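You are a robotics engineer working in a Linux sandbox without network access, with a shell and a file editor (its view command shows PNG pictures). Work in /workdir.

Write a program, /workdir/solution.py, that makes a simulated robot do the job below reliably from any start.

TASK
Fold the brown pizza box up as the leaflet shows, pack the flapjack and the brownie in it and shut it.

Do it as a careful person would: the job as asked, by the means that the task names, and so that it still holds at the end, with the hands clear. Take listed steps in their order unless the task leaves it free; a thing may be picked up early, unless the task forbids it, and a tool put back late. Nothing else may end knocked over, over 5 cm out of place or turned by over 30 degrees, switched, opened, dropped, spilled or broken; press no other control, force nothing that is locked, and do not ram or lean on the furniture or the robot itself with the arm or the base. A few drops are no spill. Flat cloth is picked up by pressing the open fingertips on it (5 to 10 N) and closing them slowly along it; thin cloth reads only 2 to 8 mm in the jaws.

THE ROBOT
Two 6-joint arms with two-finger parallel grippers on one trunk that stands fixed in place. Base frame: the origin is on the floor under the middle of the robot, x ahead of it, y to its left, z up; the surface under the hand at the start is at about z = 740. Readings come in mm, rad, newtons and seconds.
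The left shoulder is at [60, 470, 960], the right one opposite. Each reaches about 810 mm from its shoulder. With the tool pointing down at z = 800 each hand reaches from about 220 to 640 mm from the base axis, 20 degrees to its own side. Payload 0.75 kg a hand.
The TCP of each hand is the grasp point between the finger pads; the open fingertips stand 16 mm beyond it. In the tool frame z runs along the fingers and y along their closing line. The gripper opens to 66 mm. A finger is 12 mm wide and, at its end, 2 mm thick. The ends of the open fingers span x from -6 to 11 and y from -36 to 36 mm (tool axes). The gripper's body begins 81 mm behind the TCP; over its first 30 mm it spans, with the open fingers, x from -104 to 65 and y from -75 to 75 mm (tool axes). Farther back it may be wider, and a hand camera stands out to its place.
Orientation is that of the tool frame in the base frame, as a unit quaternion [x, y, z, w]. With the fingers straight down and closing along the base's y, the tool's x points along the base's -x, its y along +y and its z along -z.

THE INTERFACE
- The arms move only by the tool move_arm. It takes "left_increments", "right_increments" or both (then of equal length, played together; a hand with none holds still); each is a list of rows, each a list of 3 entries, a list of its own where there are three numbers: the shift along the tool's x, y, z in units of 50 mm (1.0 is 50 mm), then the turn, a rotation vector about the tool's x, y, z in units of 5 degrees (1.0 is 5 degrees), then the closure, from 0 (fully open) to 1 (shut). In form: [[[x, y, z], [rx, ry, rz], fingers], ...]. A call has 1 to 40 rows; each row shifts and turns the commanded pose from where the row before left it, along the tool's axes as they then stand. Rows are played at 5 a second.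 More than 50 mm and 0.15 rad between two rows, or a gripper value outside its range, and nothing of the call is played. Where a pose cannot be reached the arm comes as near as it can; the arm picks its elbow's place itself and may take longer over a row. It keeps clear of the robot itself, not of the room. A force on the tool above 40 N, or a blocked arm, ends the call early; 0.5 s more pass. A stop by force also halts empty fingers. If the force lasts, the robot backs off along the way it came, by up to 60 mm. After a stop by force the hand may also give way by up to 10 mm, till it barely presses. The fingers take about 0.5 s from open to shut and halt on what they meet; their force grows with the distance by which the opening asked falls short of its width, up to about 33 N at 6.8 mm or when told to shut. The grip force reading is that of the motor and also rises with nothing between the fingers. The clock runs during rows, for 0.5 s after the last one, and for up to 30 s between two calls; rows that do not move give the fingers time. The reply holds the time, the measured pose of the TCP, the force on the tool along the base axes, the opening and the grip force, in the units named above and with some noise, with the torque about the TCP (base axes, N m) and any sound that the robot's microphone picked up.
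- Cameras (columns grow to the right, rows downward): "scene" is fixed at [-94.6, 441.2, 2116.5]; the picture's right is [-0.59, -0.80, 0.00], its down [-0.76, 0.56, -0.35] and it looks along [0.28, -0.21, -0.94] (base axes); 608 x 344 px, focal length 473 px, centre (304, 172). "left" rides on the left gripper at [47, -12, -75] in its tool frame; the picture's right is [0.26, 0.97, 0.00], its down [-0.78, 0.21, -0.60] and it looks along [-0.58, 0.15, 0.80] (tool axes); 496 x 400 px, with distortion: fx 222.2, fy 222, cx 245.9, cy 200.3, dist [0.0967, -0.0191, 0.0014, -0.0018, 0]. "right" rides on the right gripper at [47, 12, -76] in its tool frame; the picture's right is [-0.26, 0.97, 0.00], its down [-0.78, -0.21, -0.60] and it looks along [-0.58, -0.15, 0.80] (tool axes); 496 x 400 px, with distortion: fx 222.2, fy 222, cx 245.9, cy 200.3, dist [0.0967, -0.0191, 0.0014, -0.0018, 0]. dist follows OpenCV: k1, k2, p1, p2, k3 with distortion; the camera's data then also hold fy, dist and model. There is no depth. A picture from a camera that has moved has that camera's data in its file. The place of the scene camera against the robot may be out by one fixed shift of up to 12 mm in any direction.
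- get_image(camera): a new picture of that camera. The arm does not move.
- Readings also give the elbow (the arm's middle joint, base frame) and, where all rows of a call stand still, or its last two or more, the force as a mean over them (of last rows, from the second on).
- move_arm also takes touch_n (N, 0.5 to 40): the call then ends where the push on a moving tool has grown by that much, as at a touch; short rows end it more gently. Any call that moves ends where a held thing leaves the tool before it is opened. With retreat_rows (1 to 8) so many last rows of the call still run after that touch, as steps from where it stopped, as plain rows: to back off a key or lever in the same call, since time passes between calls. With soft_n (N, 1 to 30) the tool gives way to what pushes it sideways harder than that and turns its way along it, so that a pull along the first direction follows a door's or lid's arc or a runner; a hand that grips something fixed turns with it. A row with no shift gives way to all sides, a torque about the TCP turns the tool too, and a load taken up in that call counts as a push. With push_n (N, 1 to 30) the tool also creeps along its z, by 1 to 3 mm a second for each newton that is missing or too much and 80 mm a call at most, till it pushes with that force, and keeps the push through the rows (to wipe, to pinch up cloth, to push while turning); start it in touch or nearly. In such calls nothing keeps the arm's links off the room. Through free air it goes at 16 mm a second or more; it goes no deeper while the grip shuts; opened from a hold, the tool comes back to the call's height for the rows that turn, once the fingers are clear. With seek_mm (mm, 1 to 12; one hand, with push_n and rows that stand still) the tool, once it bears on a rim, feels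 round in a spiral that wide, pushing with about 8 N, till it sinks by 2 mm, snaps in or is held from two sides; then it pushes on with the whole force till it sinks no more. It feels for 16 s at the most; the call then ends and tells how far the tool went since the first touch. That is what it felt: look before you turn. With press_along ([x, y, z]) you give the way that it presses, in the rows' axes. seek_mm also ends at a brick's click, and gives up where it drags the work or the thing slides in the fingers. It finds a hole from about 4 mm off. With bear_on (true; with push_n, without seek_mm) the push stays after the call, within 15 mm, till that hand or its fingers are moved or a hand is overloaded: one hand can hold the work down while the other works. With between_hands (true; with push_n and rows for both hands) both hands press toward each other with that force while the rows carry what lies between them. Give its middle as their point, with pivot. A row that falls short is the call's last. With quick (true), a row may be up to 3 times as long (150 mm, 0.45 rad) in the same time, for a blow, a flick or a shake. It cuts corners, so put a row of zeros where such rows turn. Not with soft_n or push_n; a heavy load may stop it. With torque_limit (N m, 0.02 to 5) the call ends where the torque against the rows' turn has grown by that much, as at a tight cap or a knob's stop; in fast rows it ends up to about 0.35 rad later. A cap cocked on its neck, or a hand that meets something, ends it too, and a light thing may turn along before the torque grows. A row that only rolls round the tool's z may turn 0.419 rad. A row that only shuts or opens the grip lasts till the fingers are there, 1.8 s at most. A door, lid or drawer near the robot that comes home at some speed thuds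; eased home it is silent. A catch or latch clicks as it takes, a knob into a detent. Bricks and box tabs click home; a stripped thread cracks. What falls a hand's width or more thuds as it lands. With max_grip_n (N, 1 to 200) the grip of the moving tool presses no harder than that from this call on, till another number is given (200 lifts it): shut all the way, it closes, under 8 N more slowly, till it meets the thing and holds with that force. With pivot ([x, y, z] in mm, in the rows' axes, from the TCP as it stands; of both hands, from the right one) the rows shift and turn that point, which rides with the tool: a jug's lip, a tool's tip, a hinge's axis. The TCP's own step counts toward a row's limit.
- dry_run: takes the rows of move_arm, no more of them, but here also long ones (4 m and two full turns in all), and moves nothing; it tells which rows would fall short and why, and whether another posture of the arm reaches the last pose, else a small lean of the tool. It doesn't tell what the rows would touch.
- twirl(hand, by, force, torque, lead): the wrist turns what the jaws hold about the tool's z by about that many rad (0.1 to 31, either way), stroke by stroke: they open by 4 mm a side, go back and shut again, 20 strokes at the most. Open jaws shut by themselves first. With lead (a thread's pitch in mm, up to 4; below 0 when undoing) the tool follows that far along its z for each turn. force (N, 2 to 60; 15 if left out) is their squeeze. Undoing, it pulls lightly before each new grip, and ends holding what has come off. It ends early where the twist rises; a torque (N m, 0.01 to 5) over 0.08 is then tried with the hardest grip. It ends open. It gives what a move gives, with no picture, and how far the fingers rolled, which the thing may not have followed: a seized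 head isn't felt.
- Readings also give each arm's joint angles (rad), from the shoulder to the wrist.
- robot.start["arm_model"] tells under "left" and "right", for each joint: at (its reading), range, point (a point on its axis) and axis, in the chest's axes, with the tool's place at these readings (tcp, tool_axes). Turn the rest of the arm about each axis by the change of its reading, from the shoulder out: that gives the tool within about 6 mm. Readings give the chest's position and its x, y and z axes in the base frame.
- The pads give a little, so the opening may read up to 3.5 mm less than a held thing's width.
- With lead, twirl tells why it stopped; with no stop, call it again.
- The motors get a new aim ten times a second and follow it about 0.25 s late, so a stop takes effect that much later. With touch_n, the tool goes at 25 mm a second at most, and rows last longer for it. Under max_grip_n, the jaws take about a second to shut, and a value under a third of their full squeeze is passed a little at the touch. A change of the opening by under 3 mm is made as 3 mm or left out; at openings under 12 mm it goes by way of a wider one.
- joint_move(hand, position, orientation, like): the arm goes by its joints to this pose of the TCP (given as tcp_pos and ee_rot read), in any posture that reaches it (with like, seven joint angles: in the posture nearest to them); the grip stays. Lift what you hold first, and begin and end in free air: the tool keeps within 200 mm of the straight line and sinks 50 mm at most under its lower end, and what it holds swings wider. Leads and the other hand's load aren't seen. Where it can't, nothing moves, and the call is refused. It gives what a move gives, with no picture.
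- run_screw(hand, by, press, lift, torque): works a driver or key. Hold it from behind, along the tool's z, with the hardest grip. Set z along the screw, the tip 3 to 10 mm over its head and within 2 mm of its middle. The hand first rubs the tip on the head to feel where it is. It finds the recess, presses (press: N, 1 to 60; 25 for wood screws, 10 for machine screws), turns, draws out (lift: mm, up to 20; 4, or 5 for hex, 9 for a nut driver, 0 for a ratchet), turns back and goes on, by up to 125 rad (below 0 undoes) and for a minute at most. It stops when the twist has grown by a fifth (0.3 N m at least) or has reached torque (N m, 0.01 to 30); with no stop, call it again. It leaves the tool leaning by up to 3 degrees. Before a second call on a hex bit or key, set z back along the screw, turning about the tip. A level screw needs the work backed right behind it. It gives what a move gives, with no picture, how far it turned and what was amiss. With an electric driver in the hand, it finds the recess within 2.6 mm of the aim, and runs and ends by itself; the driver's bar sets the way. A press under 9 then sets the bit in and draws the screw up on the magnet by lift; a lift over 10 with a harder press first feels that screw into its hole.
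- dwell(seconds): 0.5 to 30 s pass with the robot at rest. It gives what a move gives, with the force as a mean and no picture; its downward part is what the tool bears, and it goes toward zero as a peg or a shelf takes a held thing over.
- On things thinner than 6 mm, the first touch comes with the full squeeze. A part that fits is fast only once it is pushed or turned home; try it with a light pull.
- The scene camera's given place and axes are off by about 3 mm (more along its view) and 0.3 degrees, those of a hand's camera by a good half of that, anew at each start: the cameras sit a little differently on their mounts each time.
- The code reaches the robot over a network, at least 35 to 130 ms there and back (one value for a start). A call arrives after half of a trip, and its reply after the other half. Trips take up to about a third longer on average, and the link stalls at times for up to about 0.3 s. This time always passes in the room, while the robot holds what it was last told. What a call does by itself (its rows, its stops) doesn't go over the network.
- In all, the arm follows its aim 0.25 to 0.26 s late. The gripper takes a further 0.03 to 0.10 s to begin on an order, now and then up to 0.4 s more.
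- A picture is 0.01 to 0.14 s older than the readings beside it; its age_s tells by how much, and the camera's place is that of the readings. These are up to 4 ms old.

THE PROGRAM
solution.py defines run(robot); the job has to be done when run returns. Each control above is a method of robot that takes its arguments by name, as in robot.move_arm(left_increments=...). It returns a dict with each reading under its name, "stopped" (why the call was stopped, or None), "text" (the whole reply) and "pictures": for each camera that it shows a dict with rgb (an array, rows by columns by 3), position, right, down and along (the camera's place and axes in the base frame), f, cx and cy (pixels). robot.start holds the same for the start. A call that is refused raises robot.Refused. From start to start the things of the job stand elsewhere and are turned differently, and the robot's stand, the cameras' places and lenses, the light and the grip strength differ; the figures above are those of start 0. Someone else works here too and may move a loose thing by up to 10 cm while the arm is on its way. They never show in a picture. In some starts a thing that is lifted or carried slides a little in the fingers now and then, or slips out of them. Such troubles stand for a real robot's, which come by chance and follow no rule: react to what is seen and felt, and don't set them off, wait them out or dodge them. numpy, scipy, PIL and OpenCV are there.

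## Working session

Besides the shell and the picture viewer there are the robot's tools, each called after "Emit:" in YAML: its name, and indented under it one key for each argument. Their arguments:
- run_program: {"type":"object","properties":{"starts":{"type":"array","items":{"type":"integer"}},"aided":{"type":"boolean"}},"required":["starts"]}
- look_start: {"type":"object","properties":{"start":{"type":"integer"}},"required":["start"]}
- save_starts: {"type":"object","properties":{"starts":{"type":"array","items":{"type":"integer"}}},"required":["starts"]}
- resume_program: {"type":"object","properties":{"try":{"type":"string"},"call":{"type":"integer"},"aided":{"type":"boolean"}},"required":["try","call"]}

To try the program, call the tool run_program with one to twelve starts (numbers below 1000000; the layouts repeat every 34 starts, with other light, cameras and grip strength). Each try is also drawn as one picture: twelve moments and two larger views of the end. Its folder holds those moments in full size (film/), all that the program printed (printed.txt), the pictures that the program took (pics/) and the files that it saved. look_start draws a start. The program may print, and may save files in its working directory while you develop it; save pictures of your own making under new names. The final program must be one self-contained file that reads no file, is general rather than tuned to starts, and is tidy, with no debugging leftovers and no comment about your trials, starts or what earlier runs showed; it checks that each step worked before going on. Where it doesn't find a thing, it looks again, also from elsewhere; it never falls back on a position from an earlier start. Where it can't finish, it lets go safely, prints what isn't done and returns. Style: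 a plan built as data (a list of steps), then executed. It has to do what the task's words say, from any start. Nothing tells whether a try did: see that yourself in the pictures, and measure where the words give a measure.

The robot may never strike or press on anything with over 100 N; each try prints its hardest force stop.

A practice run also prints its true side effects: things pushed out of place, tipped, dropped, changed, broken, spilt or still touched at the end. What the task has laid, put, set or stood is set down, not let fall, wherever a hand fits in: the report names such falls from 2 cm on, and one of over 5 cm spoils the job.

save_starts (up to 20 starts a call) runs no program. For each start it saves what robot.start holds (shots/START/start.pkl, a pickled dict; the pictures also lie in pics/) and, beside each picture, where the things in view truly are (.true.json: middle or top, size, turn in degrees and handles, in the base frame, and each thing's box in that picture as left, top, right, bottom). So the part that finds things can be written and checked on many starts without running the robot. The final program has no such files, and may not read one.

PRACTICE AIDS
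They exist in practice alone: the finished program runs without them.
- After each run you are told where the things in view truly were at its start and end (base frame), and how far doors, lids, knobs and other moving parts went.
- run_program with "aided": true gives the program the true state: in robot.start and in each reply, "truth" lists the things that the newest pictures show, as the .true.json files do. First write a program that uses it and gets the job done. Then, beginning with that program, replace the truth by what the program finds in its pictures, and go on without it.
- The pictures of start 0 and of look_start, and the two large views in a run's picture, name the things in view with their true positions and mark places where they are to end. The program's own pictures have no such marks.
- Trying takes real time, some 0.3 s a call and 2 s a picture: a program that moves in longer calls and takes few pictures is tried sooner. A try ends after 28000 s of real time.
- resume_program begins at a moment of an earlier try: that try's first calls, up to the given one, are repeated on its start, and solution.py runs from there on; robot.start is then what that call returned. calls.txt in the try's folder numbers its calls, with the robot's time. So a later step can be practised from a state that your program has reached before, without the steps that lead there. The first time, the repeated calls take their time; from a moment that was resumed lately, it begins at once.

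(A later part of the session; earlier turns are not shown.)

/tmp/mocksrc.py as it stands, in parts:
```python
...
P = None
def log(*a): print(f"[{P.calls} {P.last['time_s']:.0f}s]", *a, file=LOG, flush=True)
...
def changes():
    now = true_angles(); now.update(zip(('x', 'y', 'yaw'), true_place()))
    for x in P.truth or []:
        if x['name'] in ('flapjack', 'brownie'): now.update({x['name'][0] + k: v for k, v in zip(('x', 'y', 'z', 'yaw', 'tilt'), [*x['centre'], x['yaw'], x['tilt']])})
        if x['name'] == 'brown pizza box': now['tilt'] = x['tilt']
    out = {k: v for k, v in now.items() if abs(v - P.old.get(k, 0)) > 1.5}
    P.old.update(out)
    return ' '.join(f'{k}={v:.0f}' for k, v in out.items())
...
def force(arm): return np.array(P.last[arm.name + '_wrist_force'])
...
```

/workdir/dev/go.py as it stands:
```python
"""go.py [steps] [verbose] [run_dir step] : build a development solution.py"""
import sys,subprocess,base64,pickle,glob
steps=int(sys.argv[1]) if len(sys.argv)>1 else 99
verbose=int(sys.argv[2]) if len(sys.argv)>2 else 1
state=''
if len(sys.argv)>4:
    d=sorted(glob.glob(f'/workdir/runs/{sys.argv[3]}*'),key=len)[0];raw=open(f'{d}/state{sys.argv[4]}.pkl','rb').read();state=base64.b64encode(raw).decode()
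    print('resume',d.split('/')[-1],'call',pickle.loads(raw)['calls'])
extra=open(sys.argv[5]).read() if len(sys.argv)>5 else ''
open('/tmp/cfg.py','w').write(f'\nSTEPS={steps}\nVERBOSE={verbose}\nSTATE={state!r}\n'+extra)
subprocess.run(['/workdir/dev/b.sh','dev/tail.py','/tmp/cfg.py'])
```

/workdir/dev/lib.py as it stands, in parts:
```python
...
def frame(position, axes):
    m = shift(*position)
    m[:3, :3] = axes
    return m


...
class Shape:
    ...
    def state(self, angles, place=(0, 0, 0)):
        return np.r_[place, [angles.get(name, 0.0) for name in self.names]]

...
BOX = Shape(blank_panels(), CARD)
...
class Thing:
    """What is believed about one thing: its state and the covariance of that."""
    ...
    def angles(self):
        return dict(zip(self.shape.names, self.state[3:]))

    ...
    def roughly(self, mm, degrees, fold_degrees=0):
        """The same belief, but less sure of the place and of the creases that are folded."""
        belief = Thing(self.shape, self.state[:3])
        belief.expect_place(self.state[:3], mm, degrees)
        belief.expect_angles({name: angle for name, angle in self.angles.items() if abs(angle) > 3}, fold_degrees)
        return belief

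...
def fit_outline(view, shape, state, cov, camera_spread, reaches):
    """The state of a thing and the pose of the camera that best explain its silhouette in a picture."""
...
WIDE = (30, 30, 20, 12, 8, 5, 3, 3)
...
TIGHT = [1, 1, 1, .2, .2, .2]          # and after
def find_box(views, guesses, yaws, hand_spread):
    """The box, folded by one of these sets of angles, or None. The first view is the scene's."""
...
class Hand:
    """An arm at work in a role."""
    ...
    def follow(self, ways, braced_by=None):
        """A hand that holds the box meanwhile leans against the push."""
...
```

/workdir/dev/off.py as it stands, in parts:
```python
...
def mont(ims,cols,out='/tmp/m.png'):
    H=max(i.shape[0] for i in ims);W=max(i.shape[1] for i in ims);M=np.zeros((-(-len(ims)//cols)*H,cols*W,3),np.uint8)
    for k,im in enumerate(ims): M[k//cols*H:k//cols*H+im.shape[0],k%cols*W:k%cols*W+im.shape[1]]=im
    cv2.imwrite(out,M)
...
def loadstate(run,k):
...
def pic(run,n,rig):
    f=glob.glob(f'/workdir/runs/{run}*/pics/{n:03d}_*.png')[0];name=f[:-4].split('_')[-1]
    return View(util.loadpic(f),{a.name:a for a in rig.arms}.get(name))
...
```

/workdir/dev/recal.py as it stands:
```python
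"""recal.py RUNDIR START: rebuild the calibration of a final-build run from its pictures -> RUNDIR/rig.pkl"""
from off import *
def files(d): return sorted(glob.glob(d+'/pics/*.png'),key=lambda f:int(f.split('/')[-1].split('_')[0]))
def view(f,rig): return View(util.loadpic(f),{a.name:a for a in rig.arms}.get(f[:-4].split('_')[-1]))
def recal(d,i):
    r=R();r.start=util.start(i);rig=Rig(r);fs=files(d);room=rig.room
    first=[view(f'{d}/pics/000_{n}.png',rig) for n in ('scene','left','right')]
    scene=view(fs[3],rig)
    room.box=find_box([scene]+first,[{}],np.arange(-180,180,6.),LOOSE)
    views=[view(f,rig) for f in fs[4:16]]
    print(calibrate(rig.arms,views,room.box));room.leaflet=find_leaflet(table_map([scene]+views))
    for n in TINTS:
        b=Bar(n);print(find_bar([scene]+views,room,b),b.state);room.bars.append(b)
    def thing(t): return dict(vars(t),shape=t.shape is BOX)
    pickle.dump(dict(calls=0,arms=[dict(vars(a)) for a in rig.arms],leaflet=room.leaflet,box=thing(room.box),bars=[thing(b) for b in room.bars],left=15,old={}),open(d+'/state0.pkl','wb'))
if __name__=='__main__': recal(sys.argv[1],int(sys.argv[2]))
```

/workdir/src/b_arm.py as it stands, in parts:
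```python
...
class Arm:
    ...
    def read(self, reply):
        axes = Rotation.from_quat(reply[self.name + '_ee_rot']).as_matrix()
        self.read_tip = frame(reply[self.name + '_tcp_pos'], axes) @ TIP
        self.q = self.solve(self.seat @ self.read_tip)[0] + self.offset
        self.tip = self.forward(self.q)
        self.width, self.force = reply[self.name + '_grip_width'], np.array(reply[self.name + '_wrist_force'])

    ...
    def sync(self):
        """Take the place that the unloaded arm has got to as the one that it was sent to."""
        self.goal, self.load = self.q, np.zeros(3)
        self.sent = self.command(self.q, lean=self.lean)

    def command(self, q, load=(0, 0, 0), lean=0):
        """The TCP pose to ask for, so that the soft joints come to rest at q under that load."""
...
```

```bash
cd /workdir && cat > /tmp/x3.py <<'E'

ATTEMPTS = 1
_restore = restore
def restore(d):
    rig, plan = _restore(d)
    for a in rig.arms:
        a.read(P.start); a.goal = a.q; a.sync(); a.sent = a.command(a.q)
    return rig, plan
_play = Hand.play
def play(self, beat, braced_by=None):
    if beat == 'lower':
        ways = self.role.beats[beat]
        log('   pusher', [np.round(w.pose[:3, 2], 2) for w in ways][:1], ways[0].pose[:3, 1])
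        for a, b in zip([self.role.beats['raise'][-1]] + ways, ways):
            for t in (.5, 1):
                pose = b.pose.copy(); pose[:3, 3] = a.pose[:3, 3] * (1 - t) + t * b.pose[:3, 3]
                self.follow([replace(b, pose=pose)])
                log('    lower', pose[:3, 3], self.lag, self.frame[:3, :3].T @ force(self.arm), changes())
    else: _play(self, beat, braced_by)
Hand.play = play
E
grep -n "def read" -A16 src/b_arm.py; sed -n 143,150p src/b_arm.py; python3 dev/go.py 99 1 099_start147 14 /tmp/x3.py
```

```text
132:    def read(self, reply):
133-        axes = Rotation.from_quat(reply[self.name + '_ee_rot']).as_matrix()
134-        self.read_tip = frame(reply[self.name + '_tcp_pos'], axes) @ TIP
135-        self.q = self.solve(self.seat @ self.read_tip)[0] + self.offset
136-        self.tip = self.forward(self.q)
137-        self.width, self.force = reply[self.name + '_grip_width'], np.array(reply[self.name + '_wrist_force'])
138-
139-    @property
140-    def holds_bar(self):
141-        return self.gap == 0 and BAR_WIDTHS[0] < self.width < BAR_WIDTHS[1]
142-
143-    def sync(self):
144-        """Take the place that the unloaded arm has got to as the one that it was sent to."""
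145-        self.goal, self.load = self.q, np.zeros(3)
146-        self.sent = self.command(self.q, lean=self.lean)
147-
148-    def command(self, q, load=(0, 0, 0), lean=0):
    def sync(self):
        """Take the place that the unloaded arm has got to as the one that it was sent to."""
        self.goal, self.load = self.q, np.zeros(3)
        self.sent = self.command(self.q, lean=self.lean)

    def command(self, q, load=(0, 0, 0), lean=0):
        """The TCP pose to ask for, so that the soft joints come to rest at q under that load."""
        frames = self.frames(q)
resume 099_start147 call 439
```

Emit:
resume_program:
  try: "099_start147"
  call: 439
  aided: true

```text
start 147: the program ran to its end; ended at 1358 s after 37 calls; force stops 0; side effects: none; picture: runs/101_start147/film.png
truly, at the start (base frame, mm): brown pizza box middle [351.0, 260.0, 741.0], turned 69.0 degrees; flapjack middle [589.0, -71.0, 748.0], turned 7.0 degrees; brown pizza box inside top [349.0, 261.0, 743.0], turned 69.0 degrees; brownie middle [598.0, 106.0, 748.0], turned -87.0 degrees; leaflet middle [492.0, 557.0, 873.0], turned -47.0 degrees; brown pizza box right side middle [392.0, 367.0, 741.0], turned to -0.0 degrees (shut 90.0, open 0.0); brown pizza box right back ear middle [283.0, 410.0, 741.0], turned to 0.0 degrees (shut 90.0, open 0.0); brown pizza box back wall middle [239.0, 303.0, 741.0], turned to -0.0 degrees (shut 90.0, open 0.0); brown pizza box right front ear middle [502.0, 325.0, 741.0], turned to -0.0 degrees (shut 90.0, open 0.0); brown pizza box right lid wing middle [166.0, 444.0, 741.0], turned to 0.0 degrees (shut 90.0, open 0.0); brown pizza box front wall middle [463.0, 217.0, 741.0], turned to -0.0 degrees (shut 90.0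, open 0.0); brown pizza box wall top middle [493.0, 205.0, 741.0], turned to -0.0 degrees (shut 90.0, open 0.0); brown pizza box lid middle [131.0, 345.0, 741.0], turned to 0.0 degrees (shut 90.0, open 0.0); brown pizza box left side middle [309.0, 153.0, 741.0], turned to 0.0 degrees (shut 90.0, open 0.0); brown pizza box inner wall middle [522.0, 194.0, 741.0], turned to -0.0 degrees (shut 90.0, open 0.0); brown pizza box left back ear middle [200.0, 195.0, 741.0], turned to 0.0 degrees (shut 90.0, open 0.0)
truly, at the end (base frame, mm): brown pizza box middle [483.0, 60.0, 741.0], turned 36.0 degrees; flapjack middle [458.0, 92.0, 751.0], turned -56.0 degrees; brown pizza box inside top [482.0, 61.0, 743.0], turned 36.0 degrees; brownie middle [486.0, 43.0, 751.0], turned 124.0 degrees; brown pizza box lid flap middle [371.0, 211.0, 961.0], turned to 52.4 degrees (shut 90.0, open 0.0); brown pizza box right lid wing middle [459.0, 226.0, 872.0], turned to 95.2 degrees (shut 90.0, open 0.0); brown pizza box lid middle [384.0, 194.0, 861.0], turned to 23.9 degrees (shut 90.0, open 0.0); leaflet middle [492.0, 557.0, 873.0], turned -47.0 degrees; brown pizza box left lid wing middle [327.0, 128.0, 872.0], turned to 83.4 degrees (shut 90.0, open 0.0)
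truly, parts that move: brown pizza box right side turns from 90 (shut) to 0 (open) degrees: -0 at the start, -0 to 155.7 on the way, 90.2 at the end; brown pizza box right back ear turns from 90 (shut) to 0 (open) degrees: 0 at the start, -61.2 to 149.6 on the way, 88.4 at the end; brown pizza box back wall turns from 90 (shut) to 0 (open) degrees: -0 at the start, -1.3 to 90.5 on the way, 43.3 at the end; brown pizza box right front ear turns from 90 (shut) to 0 (open) degrees: -0 at the start, -61.2 to 150.2 on the way, 89.6 at the end; brown pizza box right lid wing turns from 90 (shut) to 0 (open) degrees: 0 at the start, 0 to 163.4 on the way, 95.2 at the end; brown pizza box front wall turns from 90 (shut) to 0 (open) degrees: -0 at the start, -1.7 to 90.5 on the way, 89.6 at the end; brown pizza box wall top turns from 90 (shut) to 0 (open) degrees: -0 at the start, -0.2 to 98.2 on the way, 80.1 at the end; brown pizza box lid turns from 90 (shut) to 0 (open) degrees: 0 at the start, -1 to 49.8 on the way, 23.9 at the end
shut the lid: a thing is not where it was
```

```bash
cd /workdir; cut -c1-220 runs/101_start147/log.txt; ls runs | tail -3
```

```text
[439 1255s]    sync left [ -59. -300.   53.   18.   13.  -42.]
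[439 1255s]    sync right [  39.  191. -200.   -3.  -27.   -7.]
[439 1255s] == 14 shut the lid
[439 1255s]   cast left spare 16 at [405.  96.  13.]
[441 1265s]    r confirm err [-11.  -1.   1.] rb:88/85 lb:95/89 WT:67/80 lw:94/86 RS=90 LS=91 rb=85 lb=89 rf=90 lf=90 FW=90 WT=80 IW=99 BW=28 rw=95 lw=86 x=416 y=97 yaw=12 fx=411 fy=131 fz=751 fyaw=-77 bx=422 by=69 bz=75
[442 1269s]    r take lag[ 2.  2. -2.] F[-3. -4.  3.] w2  
[445 1288s]    l raise lag[-2. -1. -0.] F[-3.  3.  0.] w0  BW=90 LID=25 FL=64 x=417 y=99 fy=133
[447 1296s]    r free lag[ 1.  2. -3.] F[ 2.  1. -0.] w26  rb=90
[447 1296s]    pusher [array([-0., -1., -1.])] [ 1. -0. -0.]
[448 1297s]     lower [  0.  30. 171.] [-2. -2.  2.] [-0.  2.  1.] LID=31
[449 1298s]     lower [  0.  21. 158.] [-3. -1.  1.] [-1.  2.  1.] LID=37
[450 1299s]     lower [  0.  15. 144.] [-2. -3.  9.] [-2.  4. 10.] LID=38 x=420 y=93 fx=414 fy=127 bx=425 by=65
[451 1300s]     lower [  0.  10. 129.] [ 2. -6. 15.] [-3.  8. 14.] x=427 y=79 fx=420 fy=114 bx=430 by=56
[452 1301s]     lower [  0.   9. 117.] [ 3. -8. 26.] [-3.  9. 22.] lb=90 x=429 y=76 fx=422 fy=112 by=54
[453 1302s]     lower [  0.   8. 104.] [ 5. -9. 32.] [-4.  9. 26.] lw=84 x=431 y=70 yaw=14 fx=424 fy=107 bx=434 by=50
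[454 1307s]    sync right [-10. -12.   1.   1.   0.   1.]
[455 1307s]   TROUBLE in confirm: a thing is not where it was BW=72 LID=50 FL=44 x=482 y=60 yaw=36 fx=457 fy=93 fyaw=-56 bx=486 by=43 byaw=124
[463 1328s]    sync left [ 2. -7. -9.  0. -0. -0.]
[468 1337s]   seek_box
[475 1358s]   inspect err [-11.   1.   0.] lb:95/89 WT:66/80 lw:94/83 | rb=88 lb=89 BW=43 LID=24 FL=52
FAILED Traceback (most recent call last):
  File "solution.py", line 2666, in run
    carry_out(rig, stations, plan); plan.pop(0)
    ~~~~~~~~~^^^^^^^^^^^^^^^^^^^^^
  File "solution.py", line 2536, in carry_out
    raise Trouble(f'could not {step.title}')
<run_path>.Trouble: could not shut the lid

[476 1358s] end 
099_start148
099_start149
101_start147
```

```bash
cd /workdir; grep -n "^class Crease" -A112 src/g_steps.py | cut -d- -f2- ; grep -n "^class RaiseLid" -A32 src/g_steps.py | cut -d- -f2-; sed -n 1,45p src/c_box.py
```

```text
108:class Crease(Step):
    """Lift a flat panel by its edge, and bend it so far over that it springs back to the angle wanted."""
    order = ('hold', 'touch', 'push', 'flick', 'reach', 'bend', 'back', 'let go')

    def __init__(self, panel, length, angle, least, carried=()):
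        self.title, self.panel, self.length = f'fold up the {panel}', panel, length
        self.angle, self.least, self.peak, self.reached = angle, least, angle / SPRING_BACK, None
        self.touched, self.crease, self.slips = (panel, *carried), BOX.panels[panel].crease, 0
        self.course = [{panel: a} for a in (60, 120, self.peak)] + [{panel: angle} | dict.fromkeys(carried, -30)]
        self.mishaps = [{panel: a} | dict.fromkeys(carried, 0) for a in (0, 20, 40, 65)]
        self.supports = apply(self.crease, np.array([[-length - 10, 0, 0], [100, 0, 0]]))[:, :2]
        self.focus = self.supports[1]

    def situation(self, angles):
        return self.slips or None

    def parts(self, angles):
        spots = apply(self.crease, grid([90, 115, 140], [0], [0]))[:, :2]
        return [(self.lifting(angles.get(self.panel, 0), side, flip) for side in (-35, -25, -15, 15, 25, 35)
                 for flip in (1, -1)), (pressing(spots), ())]

    def lifting(self, start, side, flip):
        hand, edge, radius = leaning(9, side, flip), self.length, self.length - 12

        def at(x, z, gap=OPEN, **more):
            return Way(shift(x, 0, z) @ hand @ inv(rear_tip(hand, gap)), gap, **more)

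        def on_face(angle, force, gap=22, **more):
            x, z = on_arc(angle - atan(CARD / 2, radius), radius, CARD / 2)
            return at(x, z, gap, load=push(angle, 0, force), **more)

        def under_edge(angle):
            x, z = on_arc(angle, edge)
            return at(x + 1, max(z - 14, 1), load=(4, 0, 1.5 * (z > 15)), pace=6)

        outside, rest, inward, beats = -edge - 11, self.peak * SPRING_BACK, EDGE_PUSH + 2 * self.slips, {}
        above = at(outside, HOVER - 10)
        if start < 10:
            beats = dict(
                touch=[above, at(outside, 12), at(outside, 0, load=(0, 0, -6), pace=4, rest=1)],
                push=[at(outside + 2, 0, load=(0, 0, -2)), at(-edge, 0, load=(0, 0, -2), pace=3),
                      at(-edge, 0, load=push(0, 9, 0)), at(-edge, 0, load=push(0, inward, 0), rest=1)],
                flick=[at(*on_arc(a, edge), load=push(a, inward, min(a, 5.5))) for a in (0, 15, 29, 40, 50)])
            above, start = at(*on_arc(42, edge + 30)), 20
        arc = [under_edge(a) for a in (15, 25, 35, 45, 60, 75) if a > min(start - 12, 50)]
        over = [on_face(a, 4, pace=8) for a in np.linspace(88, self.peak - 12, 7)[1:]]
        beats.update(
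            reach=[above, at(outside - 4, 40), at(outside, on_arc(max(start - 12, 0), edge)[1] / 2 + 1, pace=10)],
            bend=[*arc, on_face(88, 4, rest=1), *over, on_face(self.peak, 4, pace=4, rest=1)],
            back=[on_face(a, 0) for a in np.linspace(self.peak, rest, 6)[1:]]
            + [on_face(rest - 24, 0, 44), at(on_arc(rest - 24, radius)[0], HOVER - 10, 44)])
        return Role(within(self.crease, **beats), cost=abs(abs(side) - 22) / 6)

    def finger(self, hand):
        """At what angle about the crease the rear fingertip is, and how far from the crease."""
        tip = inv(hand.frame @ self.crease) @ hand.arm.tip
        x, _, z = (tip @ rear_tip(tip, hand.arm.gap))[:3, 3] - [0, 0, CARD / 2]
        return atan(z, -x) + atan(CARD / 2, np.hypot(x, z)), np.hypot(x, z)

    def flick(self, hand, holder):
        """Push on the edge so hard that friction carries it up with the finger."""
        hand.come('touch')
        hand.feel('touch', UP)
        if hand.feel('push', self.crease[:3, 0], holder) > 9:
            raise Trouble('the finger rode over the edge')
        pushing = -hand.arm.force @ (hand.frame @ self.crease)[:3, 0]
        more = np.clip(EDGE_PUSH / max(pushing, 1), 1, 1.25)
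        first, *rest = [replace(way, load=more * way.load) for way in hand.role.beats['flick']]
        hand.follow([replace(first, rest=1), *rest], holder)
        if not 5 < self.finger(hand)[0] < 110:
            self.slips += 1
            raise Trouble('the finger slipped off the edge')

    def perform(self, rig, hand, holder):
        holder.hold_down(27)
        if 'flick' in hand.role.beats:
            self.flick(hand, holder)
        else:
            hand.come('reach')
        hand.play('reach', holder)
        hand.play('bend', holder)
        for force in range(6, 25, 2):
            if self.finger(hand)[0] > self.peak - 2:
                break
            load = self.crease[:3, :3] @ push(self.peak, 0, force)
            hand.follow([replace(hand.role.beats['bend'][-1], load=load)], holder)
        rig.wait(SETTING)
        self.reached = self.finger(hand)[0]
        hand.play('back', holder)
        holder.play('let go')

    def done(self, rig):
        angle = rig.room.box.angles[self.panel]
        if self.reached and self.angle / 2 < angle < self.least:
            self.peak = min(self.reached + (self.angle - angle) / SPRING_BACK, self.peak + 8, 168)
        self.reached = None
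        return angle >= self.least


class Ear(Step):
    """Pinch an ear from above and twist it in."""
    order = ('hold', 'take', 'twist', 'back', 'let go')
    peak = 151

    def __init__(self, side, end):
        self.panel, self.side, self.end = f'{side} {end} ear', SIDES[side], 1 if end == 'back' else -1
        self.title, self.touched, self.twisted = f'fold in the {self.panel}', (self.panel,), False
        self.wall = f'{side} wall'
        self.course = [{self.panel: a, self.wall: 90} for a in (self.peak, 88)]
        self.mishaps = [{self.panel: a} for a in (-45, -15, 15)]

    def parts(self, angles):
        spots = grid([-45 * self.side], [-180, -40, 40, 130])
370:class RaiseLid(Step):
    """Pinch a wing and swing the lid up about the back wall's crease, so that it stays partly raised."""
    title = 'raise the lid'
    order = ('hold', 'take', 'swing', 'back', 'let go')
    touched = LID
    peak, rest = 72, 28
    course = [{'back wall': peak, 'lid': 6}, {'back wall': rest, 'lid': 0}]
    mishaps = [{'back wall': 0, 'lid': 0}]
    focus = (0, 150)

    def parts(self, angles):
        grips = itertools.product(SIDES, (215, 245, 275), (-45, -30, -15), (1, -1))
        return [(self.swinging(angles, *grip) for grip in grips), (pressing(grid([-30, 30], [-20, 25])), ())]

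    def swinging(self, angles, side, v, tilt, flip):
        def at(angle):
            return pinch(angles | {'back wall': angle, 'lid': angle / 12}, wing, SIDES[side], 82 + 29, v, tilt, flip)

        wing, start = f'{side} wing', angles['back wall']
        free = at(self.rest)
        return Role({'take': taking(at(start)),
                     'swing': [Way(at(a), 0, pace=12) for a in np.linspace(start, self.peak, 10)[1:]],
                     'back': [Way(at(a), 0) for a in np.linspace(self.peak, self.rest, 5)[1:]]
                     + [Way(free, 30, rest=2), Way(free @ shift(z=-70), 30)]}, cost=abs(tilt + 30) / 10)

    def perform(self, rig, hand, holder):
        holder.hold_down(20)
        hand.come('take')
        hand.play('take')
        check_pinch(hand)
        hand.play('swing')
        rig.wait(SETTING)
        hand.play('back')


# ---------------------------------------------------------------- the things
# Box frame: origin under the middle of the base, x to the right side wall, y toward the lid.

CARD = 3.0
PARKING = 6.0                          # what it costs to lay a bar aside, where a move of the box costs about 3


@dataclass
class Panel:
    outline: np.ndarray                # on the flat blank
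    parent: str = ''
    hinge: tuple = (0, 0, 0)           # a point of the crease, and the way from the panel across it

    @property
    def crease(self):
        """A frame on the table under the crease, its x pointing away from the panel."""
        return shift(*self.hinge[:2]) @ turn('z', self.hinge[2])


def both_sides(half):
    return np.array(half + [(-x, y) for x, y in reversed(half)], float)


def blank_panels():
    panels = {
        'base': Panel(both_sides([(86.5, -91.5), (86.5, 91.5)])),
        'front wall': Panel(both_sides([(88, -148.5), (88, -91.5)]), 'base', (0, -91.5, 90)),
        'wall top': Panel(both_sides([(84.2, -155.4), (84.2, -148.5)]), 'front wall', (0, -148.5, 90)),
        'inner wall': Panel(both_sides([(34, -211.5), (35, -214.5), (63, -214.5), (64, -211.5), (81.4, -211.5),
                                        (84.2, -155.4)]), 'wall top', (0, -155.4, 90)),
        'back wall': Panel(both_sides([(88, 91.5), (88, 148.5)]), 'base', (0, 91.5, -90)),
        'lid': Panel(both_sides([(83.5, 148.5), (83.5, 322)]), 'back wall', (0, 148.5, -90)),
        'flap': Panel(both_sides([(78.3, 322), (66.4, 372)]), 'lid', (0, 322, -90)),
    }
    wall = np.array([(86.5, -88.3), (144.2, -88.3), (144.2, 88.3), (86.5, 88.3)])
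    ear = np.array([(89, 88.3), (142.4, 88.3), (142.4, 126.5), (132.5, 148.2), (89, 148.2)])
    wing = np.array([(82, 154), (92, 156.7), (104, 164.3), (115.5, 178.5), (124, 192.5), (132, 209.5), (132, 296.5),
                     (82, 316.3)])
    for side, u in (('right', 1), ('left', -1)):
        panels[f'{side} wall'] = Panel(wall * [u, 1], 'base', (86.5 * u, 0, 90 + 90 * u))
        panels[f'{side} wing'] = Panel(wing * [u, 1], 'lid', (82 * u, 250, 90 + 90 * u))
        for end, v in (('back', 1), ('front', -1)):
            panels[f'{side} {end} ear'] = Panel(ear * [u, v], f'{side} wall', (86.5 * u, 88.3 * v, -90 * v))
```

```bash
cd /workdir && for f in runs/0[678]*/log.txt; do python3 - $f <<'E'
import sys,re
f=sys.argv[1];cur={};out=[];step=None
for l in open(f):
    m=re.search(r'== (\d+)',l)
    if m:
        step=int(m[1])
        if step in(10,14) and 'rw' in cur: out.append(f"s{step}: rw {cur.get('rw')} lw {cur.get('lw')}")
    for k,v in re.findall(r'\b(rw|lw)=(-?\d+)',l): cur[k]=v
    if 'inspect' in l and step in (8,9):
        out+=re.findall(r'\b[rl]w:\d+/\d+',l)
if out: print(f.split('/')[1],' '.join(out))
E
done | cut -c1-170 | tail -50
```

```text
064_start12 rw:0/8 s10: rw 98 lw 92 s14: rw 98 lw 91
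064_start24 lw:0/9 s10: rw 95 lw 98 s14: rw 95 lw 92
064_start3 s10: rw 93 lw 95 s14: rw 93 lw 90
069_start34 s10: rw 95 lw 97 s14: rw 95 lw 97
069_start35 s10: rw 92 lw 95 s14: rw 92 lw 95
069_start36 s10: rw 96 lw 95 s14: rw 96 lw 95
069_start38 s10: rw 96 lw 95
069_start39 s10: rw 93 lw 92
069_start43 s10: rw 94 lw 94 s14: rw 94 lw 94
070_start40 s10: rw 97 lw 95 s14: rw 97 lw 95
070_start41 s10: rw 95 lw 94 s14: rw 95 lw 94
070_start42 rw:0/12 s10: rw 96 lw 95 s14: rw 96 lw 95
070_start44 s10: rw 98 lw 92 s14: rw 98 lw 92
070_start45 s10: rw 95 lw 91 s14: rw 93 lw 91
070_start48 s10: rw 96 lw 94 s14: rw 96 lw 94
077_start50 s10: rw 98 lw 96 s14: rw 98 lw 96
077_start51 s10: rw 95 lw 95 s14: rw 95 lw 95
077_start52 s10: rw 96 lw 97 s14: rw 96 lw 97
077_start53 s10: rw 93 lw 93 s14: rw 93 lw 93
077_start54 rw:91/94 rw:91/94 s10: rw 94 lw 93 s14: rw 94 lw 93
077_start55 s10: rw 88 lw 93 s14: rw 86 lw 93
077_start56 rw:94/97 s10: rw 97 lw 94 s14: rw 97 lw 94
077_start57 s10: rw 92 lw 93 s14: rw 89 lw 93
077_start58 s10: rw 96 lw 95 s14: rw 96 lw 95
077_start59 s10: rw 96 lw 94 s14: rw 93 lw 94
077_start60 s10: rw 97 lw 94 s14: rw 97 lw 94
077_start61 s10: rw 97 lw 92
078_start62 s10: rw 96 lw 94 s14: rw 96 lw 94
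078_start63 s10: rw 96 lw 94 s14: rw 96 lw 94
078_start64 s10: rw 97 lw 96 s14: rw 97 lw 96
078_start65 s10: rw 95 lw 92 s14: rw 92 lw 92
078_start66 s10: rw 97 lw 92 s14: rw 97 lw 92
078_start69 s10: rw 94 lw 94 s14: rw 92 lw 94
078_start75 s10: rw 92 lw 94 s14: rw 92 lw 94
078_start79 s10: rw 93 lw 91 s14: rw 93 lw 91
078_start81 s10: rw 93 lw 92 s14: rw 93 lw 92
078_start83 rw:0/6 s10: rw 94 lw 94 s14: rw 92 lw 94
081_start14 s10: rw 95 lw 93 s14: rw 95 lw 93
081_start15 s10: rw 94 lw 93 s14: rw 94 lw 93
081_start16 s10: rw 95 lw 95 s14: rw 95 lw 95
081_start18 s10: rw 95 lw 92 s14: rw 95 lw 92
081_start21 s10: rw 96 lw 92 s14: rw 94 lw 92
081_start27 s10: rw 94 lw 93 s14: rw 91 lw 93
```

```bash
cd /workdir && sed -n 1,59p src/g_steps.py; grep -n "^class Step" -A32 src/g_steps.py | cut -d- -f2-; grep -n "def look_over" -A16 src/e_rig.py | tail -7; ls runs/099_start147/pics | grep png | tail -66 | head -34 | tr '\n' ' '
```

```text
# ---------------------------------------------------------------- the steps

SIDES = {'right': 1, 'left': -1}
FRONT = ('front wall', 'wall top', 'inner wall')
FRONT_EARS = ('right front ear', 'left front ear')
WALLS = ('right wall', 'left wall')
LID = ('back wall', 'lid', 'flap', 'right wing', 'left wing')
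SPRING_BACK = .585                     # a crease that is held for SETTING seconds keeps this share of its angle
SETTING = 7
HOVER = 100.0
EDGE_PUSH = 17.0
TILTS = (15, 28, 40)                   # of fingers that press on card; leaning farther, they slide


def leaning(lean, side, flip):
    """Fingers down, leaning toward x and toward y; the jaws close along x."""
    return turn('y', -lean) @ turn('x', side) @ pointing(0, 0, 90 * flip)


def rear_tip(hand, gap):
    """The lowest corner of the rear finger of a leaning hand, in the hand's own frame."""
    return shift(-5 * np.sign(round(hand[2, 0], 1)), -np.sign(hand[0, 1]) * gap / 2)


def on_arc(angle, radius, height=0.0):
    """x and z of a point on a panel that is folded up by the angle, in the frame of its crease."""
    return -radius * cos(angle), height + radius * sin(angle)


def push(angle, inward, onward):
    """A force on a panel that is folded up by the angle: toward its crease, and round it."""
    return inward * cos(angle) + onward * sin(angle), 0, onward * cos(angle) - inward * sin(angle)


def within(pose, **beats):
    return {beat: [way.within(pose) for way in ways] for beat, ways in beats.items()}


def pressing(spots):
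    """Roles that hold the box down with shut fingers on one of the spots."""
    for spot, azimuth, tilt, roll in itertools.product(spots, range(0, 360, 45), TILTS, range(0, 360, 90)):
        above, near, on = (shift(*spot, z) @ pointing(azimuth, tilt, roll) for z in (HOVER, CARD + 9, CARD))
        yield Role({'hold': [Way(above, 0), Way(near, 0), Way(on, 0, -3 * UP, pace=3), Way(on, 0, -12 * UP, rest=2)],
                    'let go': [Way(on, 0, -6 * UP), Way(near, 0, pace=5), Way(above, 0)]}, cost=(tilt / 25) ** 2)


def pinch(angles, panel, side, u, v, tilt, flip):
    """The hand astride an upright panel at a point of the blank; a tilt above zero points it toward the lid."""
    part = shift(z=-TABLE) @ BOX.parts(BOX.state(angles))[BOX.names.index(panel)]
    hand = turn('z', 90 + side * (90 - tilt)) @ turn('y', 90) @ turn('z', 90 * flip)
    return part @ shift(side * u, v, CARD / 2) @ hand


def standing_walls(angles):
    return [(wall, side) for wall, side in zip(WALLS, SIDES.values()) if angles[wall] > 70]


79:class Step:
    title = ''
    order = ()                         # of the beats of all its parts
    touched = ()                       # the panels that the leading hand may touch
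    course = [{}]                      # angles that the box goes through; the last are the result
    mishaps = []                       # angles that it may be left with instead
    supports = np.zeros((0, 2))        # points in the box's frame that need the table under them
    focus = (0, 0)                     # the point from above which the result shows

    def parts(self, angles):
        """The roles for the leading hand; then for each part of the other hand its roles, what they touch,
        and through how many stages of the course they stay, if not through all."""
        raise NotImplementedError

    def situation(self, angles):
        """What the roles depend on, as far as it can come to differ from what was planned."""
        return None

    def make_ready(self, rig, later):
        """Do one thing that has to come first, and tell whether there was any."""
        return False

    def perform(self, rig, *hands):
        raise NotImplementedError

    def done(self, rig):
        raise NotImplementedError


class Crease(Step):
    """Lift a flat panel by its edge, and bend it so far over that it springs back to the angle wanted."""
    order = ('hold', 'touch', 'push', 'flick', 'reach', 'bend', 'back', 'let go')

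257-        self.go_home(self.other(arm))
258-        self.travel(arm, q, OPEN)
259-        view = self.look(arm)
260-        self.go_home(arm)
261-        return view
262-
263-    def viewpoints(self, arm, target, distances, tilts):
253_right.png 256_left.png 268_right.png 271_right.png 275_left.png 286_left.png 289_left.png 293_left.png 296_right.png 298_left.png 313_right.png 316_left.png 319_right.png 320_right.png 332_right.png 335_left.png 344_left.png 347_right.png 348_right.png 354_left.png 367_left.png 370_left.png 376_right.png 389_left.png 392_left.png 398_right.png 401_right.png 407_left.png 408_left.png 420_left.png 423_left.png 431_left.png 434_right.png 437_left.png 
```

```bash
cd /workdir && cat > /tmp/a.py <<'E'
from recal import *
fs=files('runs/099_start147')
fs=[f for f in fs if 370<=int(f.split('/')[-1][:3])<=486]
ims=[]
for f in fs:
    im=cv2.resize(cv2.imread(f),(298,240));cv2.putText(im,f.split('/')[-1][:-4],(3,15),0,.5,(0,255,255),1);ims.append(im)
mont(ims,5)
E
./py /tmp/a.py; for r in 077_start55 077_start57 064_start24 064_start3; do echo $r; grep -n "lw=\|rw=" runs/$r/log.txt | cut -c1-130; done
```

```text
077_start55
171:[290 836s]     finger [38. 50.] F[ 2. 16.  6.] rw=39
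172:[291 838s]    l reach lag[ 3. -1. -1.] F[1. 4. 0.] w66  rw=16
173:[292 844s]    l bend lag[ 3. -1. -3.] F[3. 2. 4.] w22  rw=159
175:[293 852s]     finger [159.  35.] F[-2.  3.  2.] rw=160
176:[294 854s]    l back lag[ 4. -1. -2.] F[-0. -0. -2.] w44  rw=95
188:[313 906s]    l hold lag[ 3. -2.  1.] F[ 2.  3. 17.] w0  rw=88
193:[320 922s]     finger [28. 49.] F[ -8. -22.   6.] lw=28
194:[321 924s]    r reach lag[-0. -2. -2.] F[-3. -0.  0.] w66  lw=8
195:[322 930s]    r bend lag[-1. -4. -2.] F[-5. -1.  4.] w22  lw=155 x=663 y=31
197:[323 938s]     finger [159.  37.] F[ 1. -2.  4.] lw=157
198:[324 940s]    r back lag[-0.  2. -0.] F[-1.  0. -1.] w44  lw=93
248:[400 1131s]    l take lag[ 3. -0. -0.] F[-2.  2.  3.] w2  rw=86
283:[486 1366s]    l lower lag[-5. -3.  3.] F[-1. -0.  2.] w0  LID=63 rw=88
077_start57
177:[313 904s]     finger [48. 49.] F[-0. 15.  7.] rw=48
178:[314 906s]    l reach lag[ 2. -1.  0.] F[1. 2. 1.] w66  rw=21
179:[315 912s]    l bend lag[ 1.  1. -1.] F[4. 4. 4.] w23  rw=155
182:[317 922s]    l back lag[1. 0. 0.] F[ 1. -0. -1.] w44  rw=92
194:[334 959s]     finger [34. 49.] F[ -6. -22.   8.] lw=34
195:[335 961s]    r reach lag[-2. -5. -0.] F[-2.  1.  1.] w66  lw=12
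196:[336 967s]    r bend lag[-1. -4.  0.] F[-3. -1.  5.] w22  lw=155
199:[338 977s]    r back lag[-1. -4.  0.] F[-0. -0. -2.] w44  lw=93
236:[394 1126s]    l take lag[ 1.  0. -1.] F[-3.  1.  3.] w2  rw=89
064_start24
155:[265 798s]    l flick lag[-24.  -3. -19.] F[ 8. -2.  0.] w66 rw=76
157:[266 800s]    l reach lag[-2.  1. -3.] F[-2. -0.  2.] w66 rw=36
158:[267 806s]    l bend lag[-1.  1. -2.] F[ 3. -0.  4.] w22 rw=158
160:[268 813s]     finger [162.  38.] F[2. 0. 4.] rw=161
161:[269 816s]    l back lag[1. 2. 2.] F[ 0. -0. -2.] w44 rw=95
172:[286 861s]    r flick lag[-12.  -4. -15.] F[-14.  -0.   1.] w66 lw=29
176:[287 862s]   TROUBLE in play: stopped in row 3 (left hand): the force on the tool passed its limit at 41 N (the readings are f
185:[305 908s]    r flick lag[ 28. -21.  -6.] F[-6. -2.  3.] w66 lw=90
187:[306 910s]    r reach lag[ 0. -5. -1.] F[-2. -4.  0.] w66 lw=44
188:[307 916s]    r bend lag[-5. -6. -7.] F[-6. -4.  4.] w22 lw=165
191:[309 926s]    r back lag[ 1. -6. -2.] F[-0.  1. -1.] w44 lw=98
223:[355 1053s]    l take lag[-0.  1.  0.] F[-6.  3.  5.] w2 lw=92
277:[456 1349s]    r free lag[ 1.  3. -2.] F[ 3.  1. -2.] w26 BW=77 FL=51 rw=93 x=431 y=-64 yaw=-14 fx=445 fy=-29 fyaw=76 bx=423 b
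064_start3
146:[255 766s]    l flick lag[-24.  -1. -12.] F[7. 0. 1.] w66 rw=78
148:[256 768s]    l reach lag[-0. -1.  1.] F[ 1. -1.  1.] w66 rw=37
149:[257 774s]    l bend lag[ 0. -0. -0.] F[ 2. -1.  3.] w22 rw=156
151:[258 781s]     finger [158.  38.] F[ 2. -1.  2.] rw=158
152:[259 784s]    l back lag[-1. -1.  2.] F[ 0.  1. -2.] w44 rw=93
169:[286 855s]    r flick lag[ -9.  -1. -11.] F[-13.   2.   2.] w66 lw=34
171:[287 857s]    r reach lag[ 3. -2. -0.] F[-1. -3.  0.] w66 lw=12
172:[288 863s]    r bend lag[ 2. -1. -2.] F[-3. -3.  4.] w22 lw=160
175:[290 873s]    r back lag[ 5. -1.  0.] F[ 1.  0. -2.] w44 lw=95
207:[336 1004s]    l take lag[0. 0. 0.] F[-3.  0.  0.] w2 lw=90
244:[414 1237s]   TROUBLE in play: stopped in row 4 (right hand): the force on the tool passed its limit at 41 N (the readings are
253:[429 1283s]    l lower lag[-2. -3.  3.] F[ 0. -1.  1.] w0 BW=85 LID=70 rw=89
```

View /tmp/m.png

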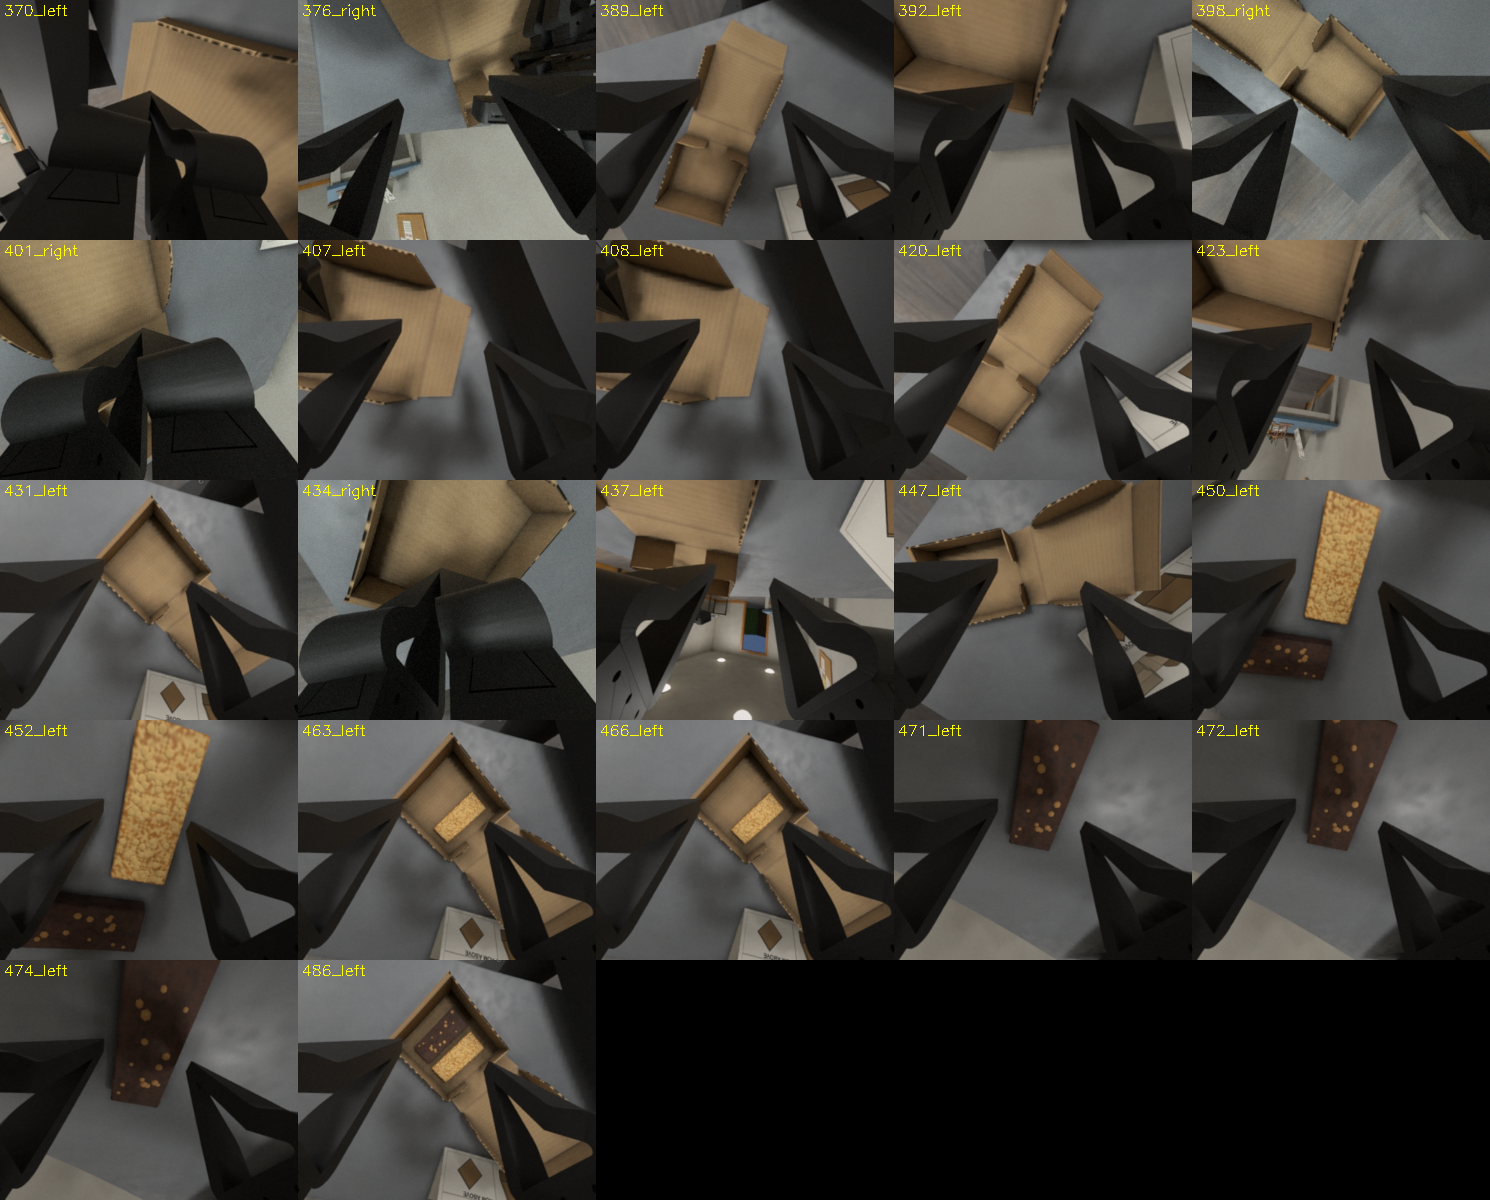

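```bash
cd /workdir && cat > /tmp/a.py <<'E'
from recal import *
rig,plan=loadstate('099_start147',0)
shut={k:90 for k in rig.room.box.angles}
ang=shut|{'base':0,'wall top':80,'inner wall':99,'back wall':0,'lid':0,'flap':0,'right wing':91,'left wing':91}
for n,g in ((389,{}),(398,{}),(420,{'flap':50}),(431,{'flap':50}),(447,{'flap':50,'back wall':28}),(463,{'flap':50,'back wall':28}),(486,{'flap':50,'back wall':28}),(508,{'flap':50,'back wall':40,'lid':22}),(563,{'flap':50,'back wall':40,'lid':22})):
    v=pic('099_start147',n,rig)
    b=find_box([v],[ang|g],np.arange(-180,180,6.),TIGHT)
    if b:
        bel=Thing(BOX,b.state[:3]);bel.state=BOX.state(ang|g,b.state[:3]);bel=bel.roughly(5,2,12);fit=fit_outline(v,BOX,bel.state,bel.cov,TIGHT,WIDE[2:])
        t=Thing(BOX,(0,0,0));t.state=fit.state;sd=dict(zip(BOX.names,np.sqrt(np.diag(fit.cov))[3:]))
        print(n,fit.state[:3],round(fit.share,2),{k:f'{t.angles[k]:.0f}±{sd[k]:.1f}' for k in('back wall','lid','right wing','left wing','left wall')})
E
./py /tmp/a.py; for f in runs/0[5678]*/log.txt; do grep -H "rw=\|lw=" $f | grep -v "finger\|flick\|reach\|bend\| back .*w44\|push\|touch" | sed 's/lag\[[^]]*\]//; s/F\[[^]]*\]//; s#runs/##; s#/log.txt:\[[0-9 s]*\]##' | awk '{s=$1" "$2" "$3; for(i=4;i<=NF;i++) if($i~/^[rl]w=/) s=s" "$i; print s}'; done | grep -v "^05" | cut -c1-60 | awk '{printf "%s | ", $0} NR%4==0{print ""}' | tail -25
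```

```text
389 [603.9 146.   97.9] 0.99 {'back wall': '-0±0.0', 'lid': '0±0.0', 'right wing': '97±0.7', 'left wing': '87±0.6', 'left wall': '92±0.6'}
398 [519.6   4.2  53. ] 0.92 {'back wall': '-0±0.0', 'lid': '0±0.0', 'right wing': '95±3.2', 'left wing': '91±12.0', 'left wall': '90±12.0'}
420 [520.9   5.6  53.1] 0.96 {'back wall': '-0±0.0', 'lid': '-0±0.0', 'right wing': '94±0.5', 'left wing': '87±0.5', 'left wall': '90±12.0'}
431 [402.6  96.2  13.3] 0.96 {'back wall': '0±0.0', 'lid': '0±0.0', 'right wing': '94±0.9', 'left wing': '91±12.0', 'left wall': '91±0.6'}
463 [405.1  96.2  13.1] 0.96 {'back wall': '28±2.5', 'lid': '0±0.0', 'right wing': '94±1.7', 'left wing': '91±12.0', 'left wall': '91±0.6'}
486 [405.1  96.8  13. ] 0.96 {'back wall': '28±2.6', 'lid': '0±0.0', 'right wing': '94±1.7', 'left wing': '91±12.0', 'left wall': '91±0.6'}
508 [433.   64.   20.7] 1.0 {'back wall': '42±1.5', 'lid': '18±1.6', 'right wing': '91±12.0', 'left wing': '86±11.5', 'left wall': '93±11.9'}
563 [493.8 -23.1  23.2] 0.95 {'back wall': '38±1.7', 'lid': '22±2.0', 'right wing': '94±0.5', 'left wing': '79±2.7', 'left wall': '89±0.6'}
060_start12 l take lw=91 | 064_start12 TROUBLE in rw=8 | 064_start12 l take lw=91 | 064_start24 TROUBLE in lw=9 | 
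064_start24 l take lw=92 | 064_start24 r free rw=93 | 064_start3 l take lw=90 | 064_start3 TROUBLE in rw=92 | 
064_start3 l lower rw=89 | 068_start3 RS=91.3 LS=90.8 rw=93.2 | 068_start3 RS=91.3 LS=90.8 rw=93.2 lw=90.1 | 068_start3 RS=91.3 LS=90.6 rw=93.1 lw=90.1 | 
068_start3 RS=91.3 LS=90.6 rw=93.1 lw=90.1 | 068_start3 r catch0 rw=93.1 lw=90.1 | 068_start3 r catch1 rw=93.1 lw=90.1 | 068_start3 r catch2 rw=93.1 lw=90.1 | 
068_start3 l block0 rw=93.1 lw=90.1 | 068_start3 l block1 rw=93.1 lw=90.1 | 068_start3 l block2 rw=93.1 lw=90.1 | 068_start3 l block3 rw=93.1 lw=90.1 | 
068_start3 r tuck0 rw=93.1 lw=90.1 | 068_start3 r tuck1 rw=93.1 lw=90.1 | 068_start3 r tuck2 rw=92.6 lw=90.1 | 068_start3 r tuck3 rw=92.2 lw=90.1 | 
068_start3 r tuck4 rw=92.0 lw=90.1 | 070_start40 l take lw=97 | 070_start40 l back lw=95 | 070_start45 r back lw=91 | 
070_start45 l take rw=93 | 077_start52 l back rw=96 | 077_start52 r back lw=97 | 077_start52 l take lw=99 | 
077_start52 l back lw=97 | 077_start53 l swing lw=95 | 077_start53 l back lw=93 | 077_start55 l hold rw=88 | 
077_start55 l take rw=86 | 077_start55 l lower rw=88 | 077_start57 l take rw=89 | 077_start58 l take lw=97 | 
077_start58 l back lw=95 | 077_start59 l take rw=93 | 077_start61 l swing rw=95 | 078_start63 l take lw=96 | 
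078_start63 l back lw=94 | 078_start64 r back lw=96 | 078_start65 l take rw=92 | 078_start69 l take rw=92 | 
078_start83 l take rw=92 | 081_start14 l swing lw=95 | 081_start14 l back lw=93 | 081_start15 l lower rw=92 lw=91 | 
081_start16 l lower rw=92 lw=92 | 081_start16 r confirm rw=95 lw=95 | 081_start18 l swing lw=94 | 081_start18 l back lw=92 | 
081_start21 l take rw=94 | 081_start27 l take rw=91 | 081_start27 l lower lw=90 | 082_start21 l take rw=92 | 
```

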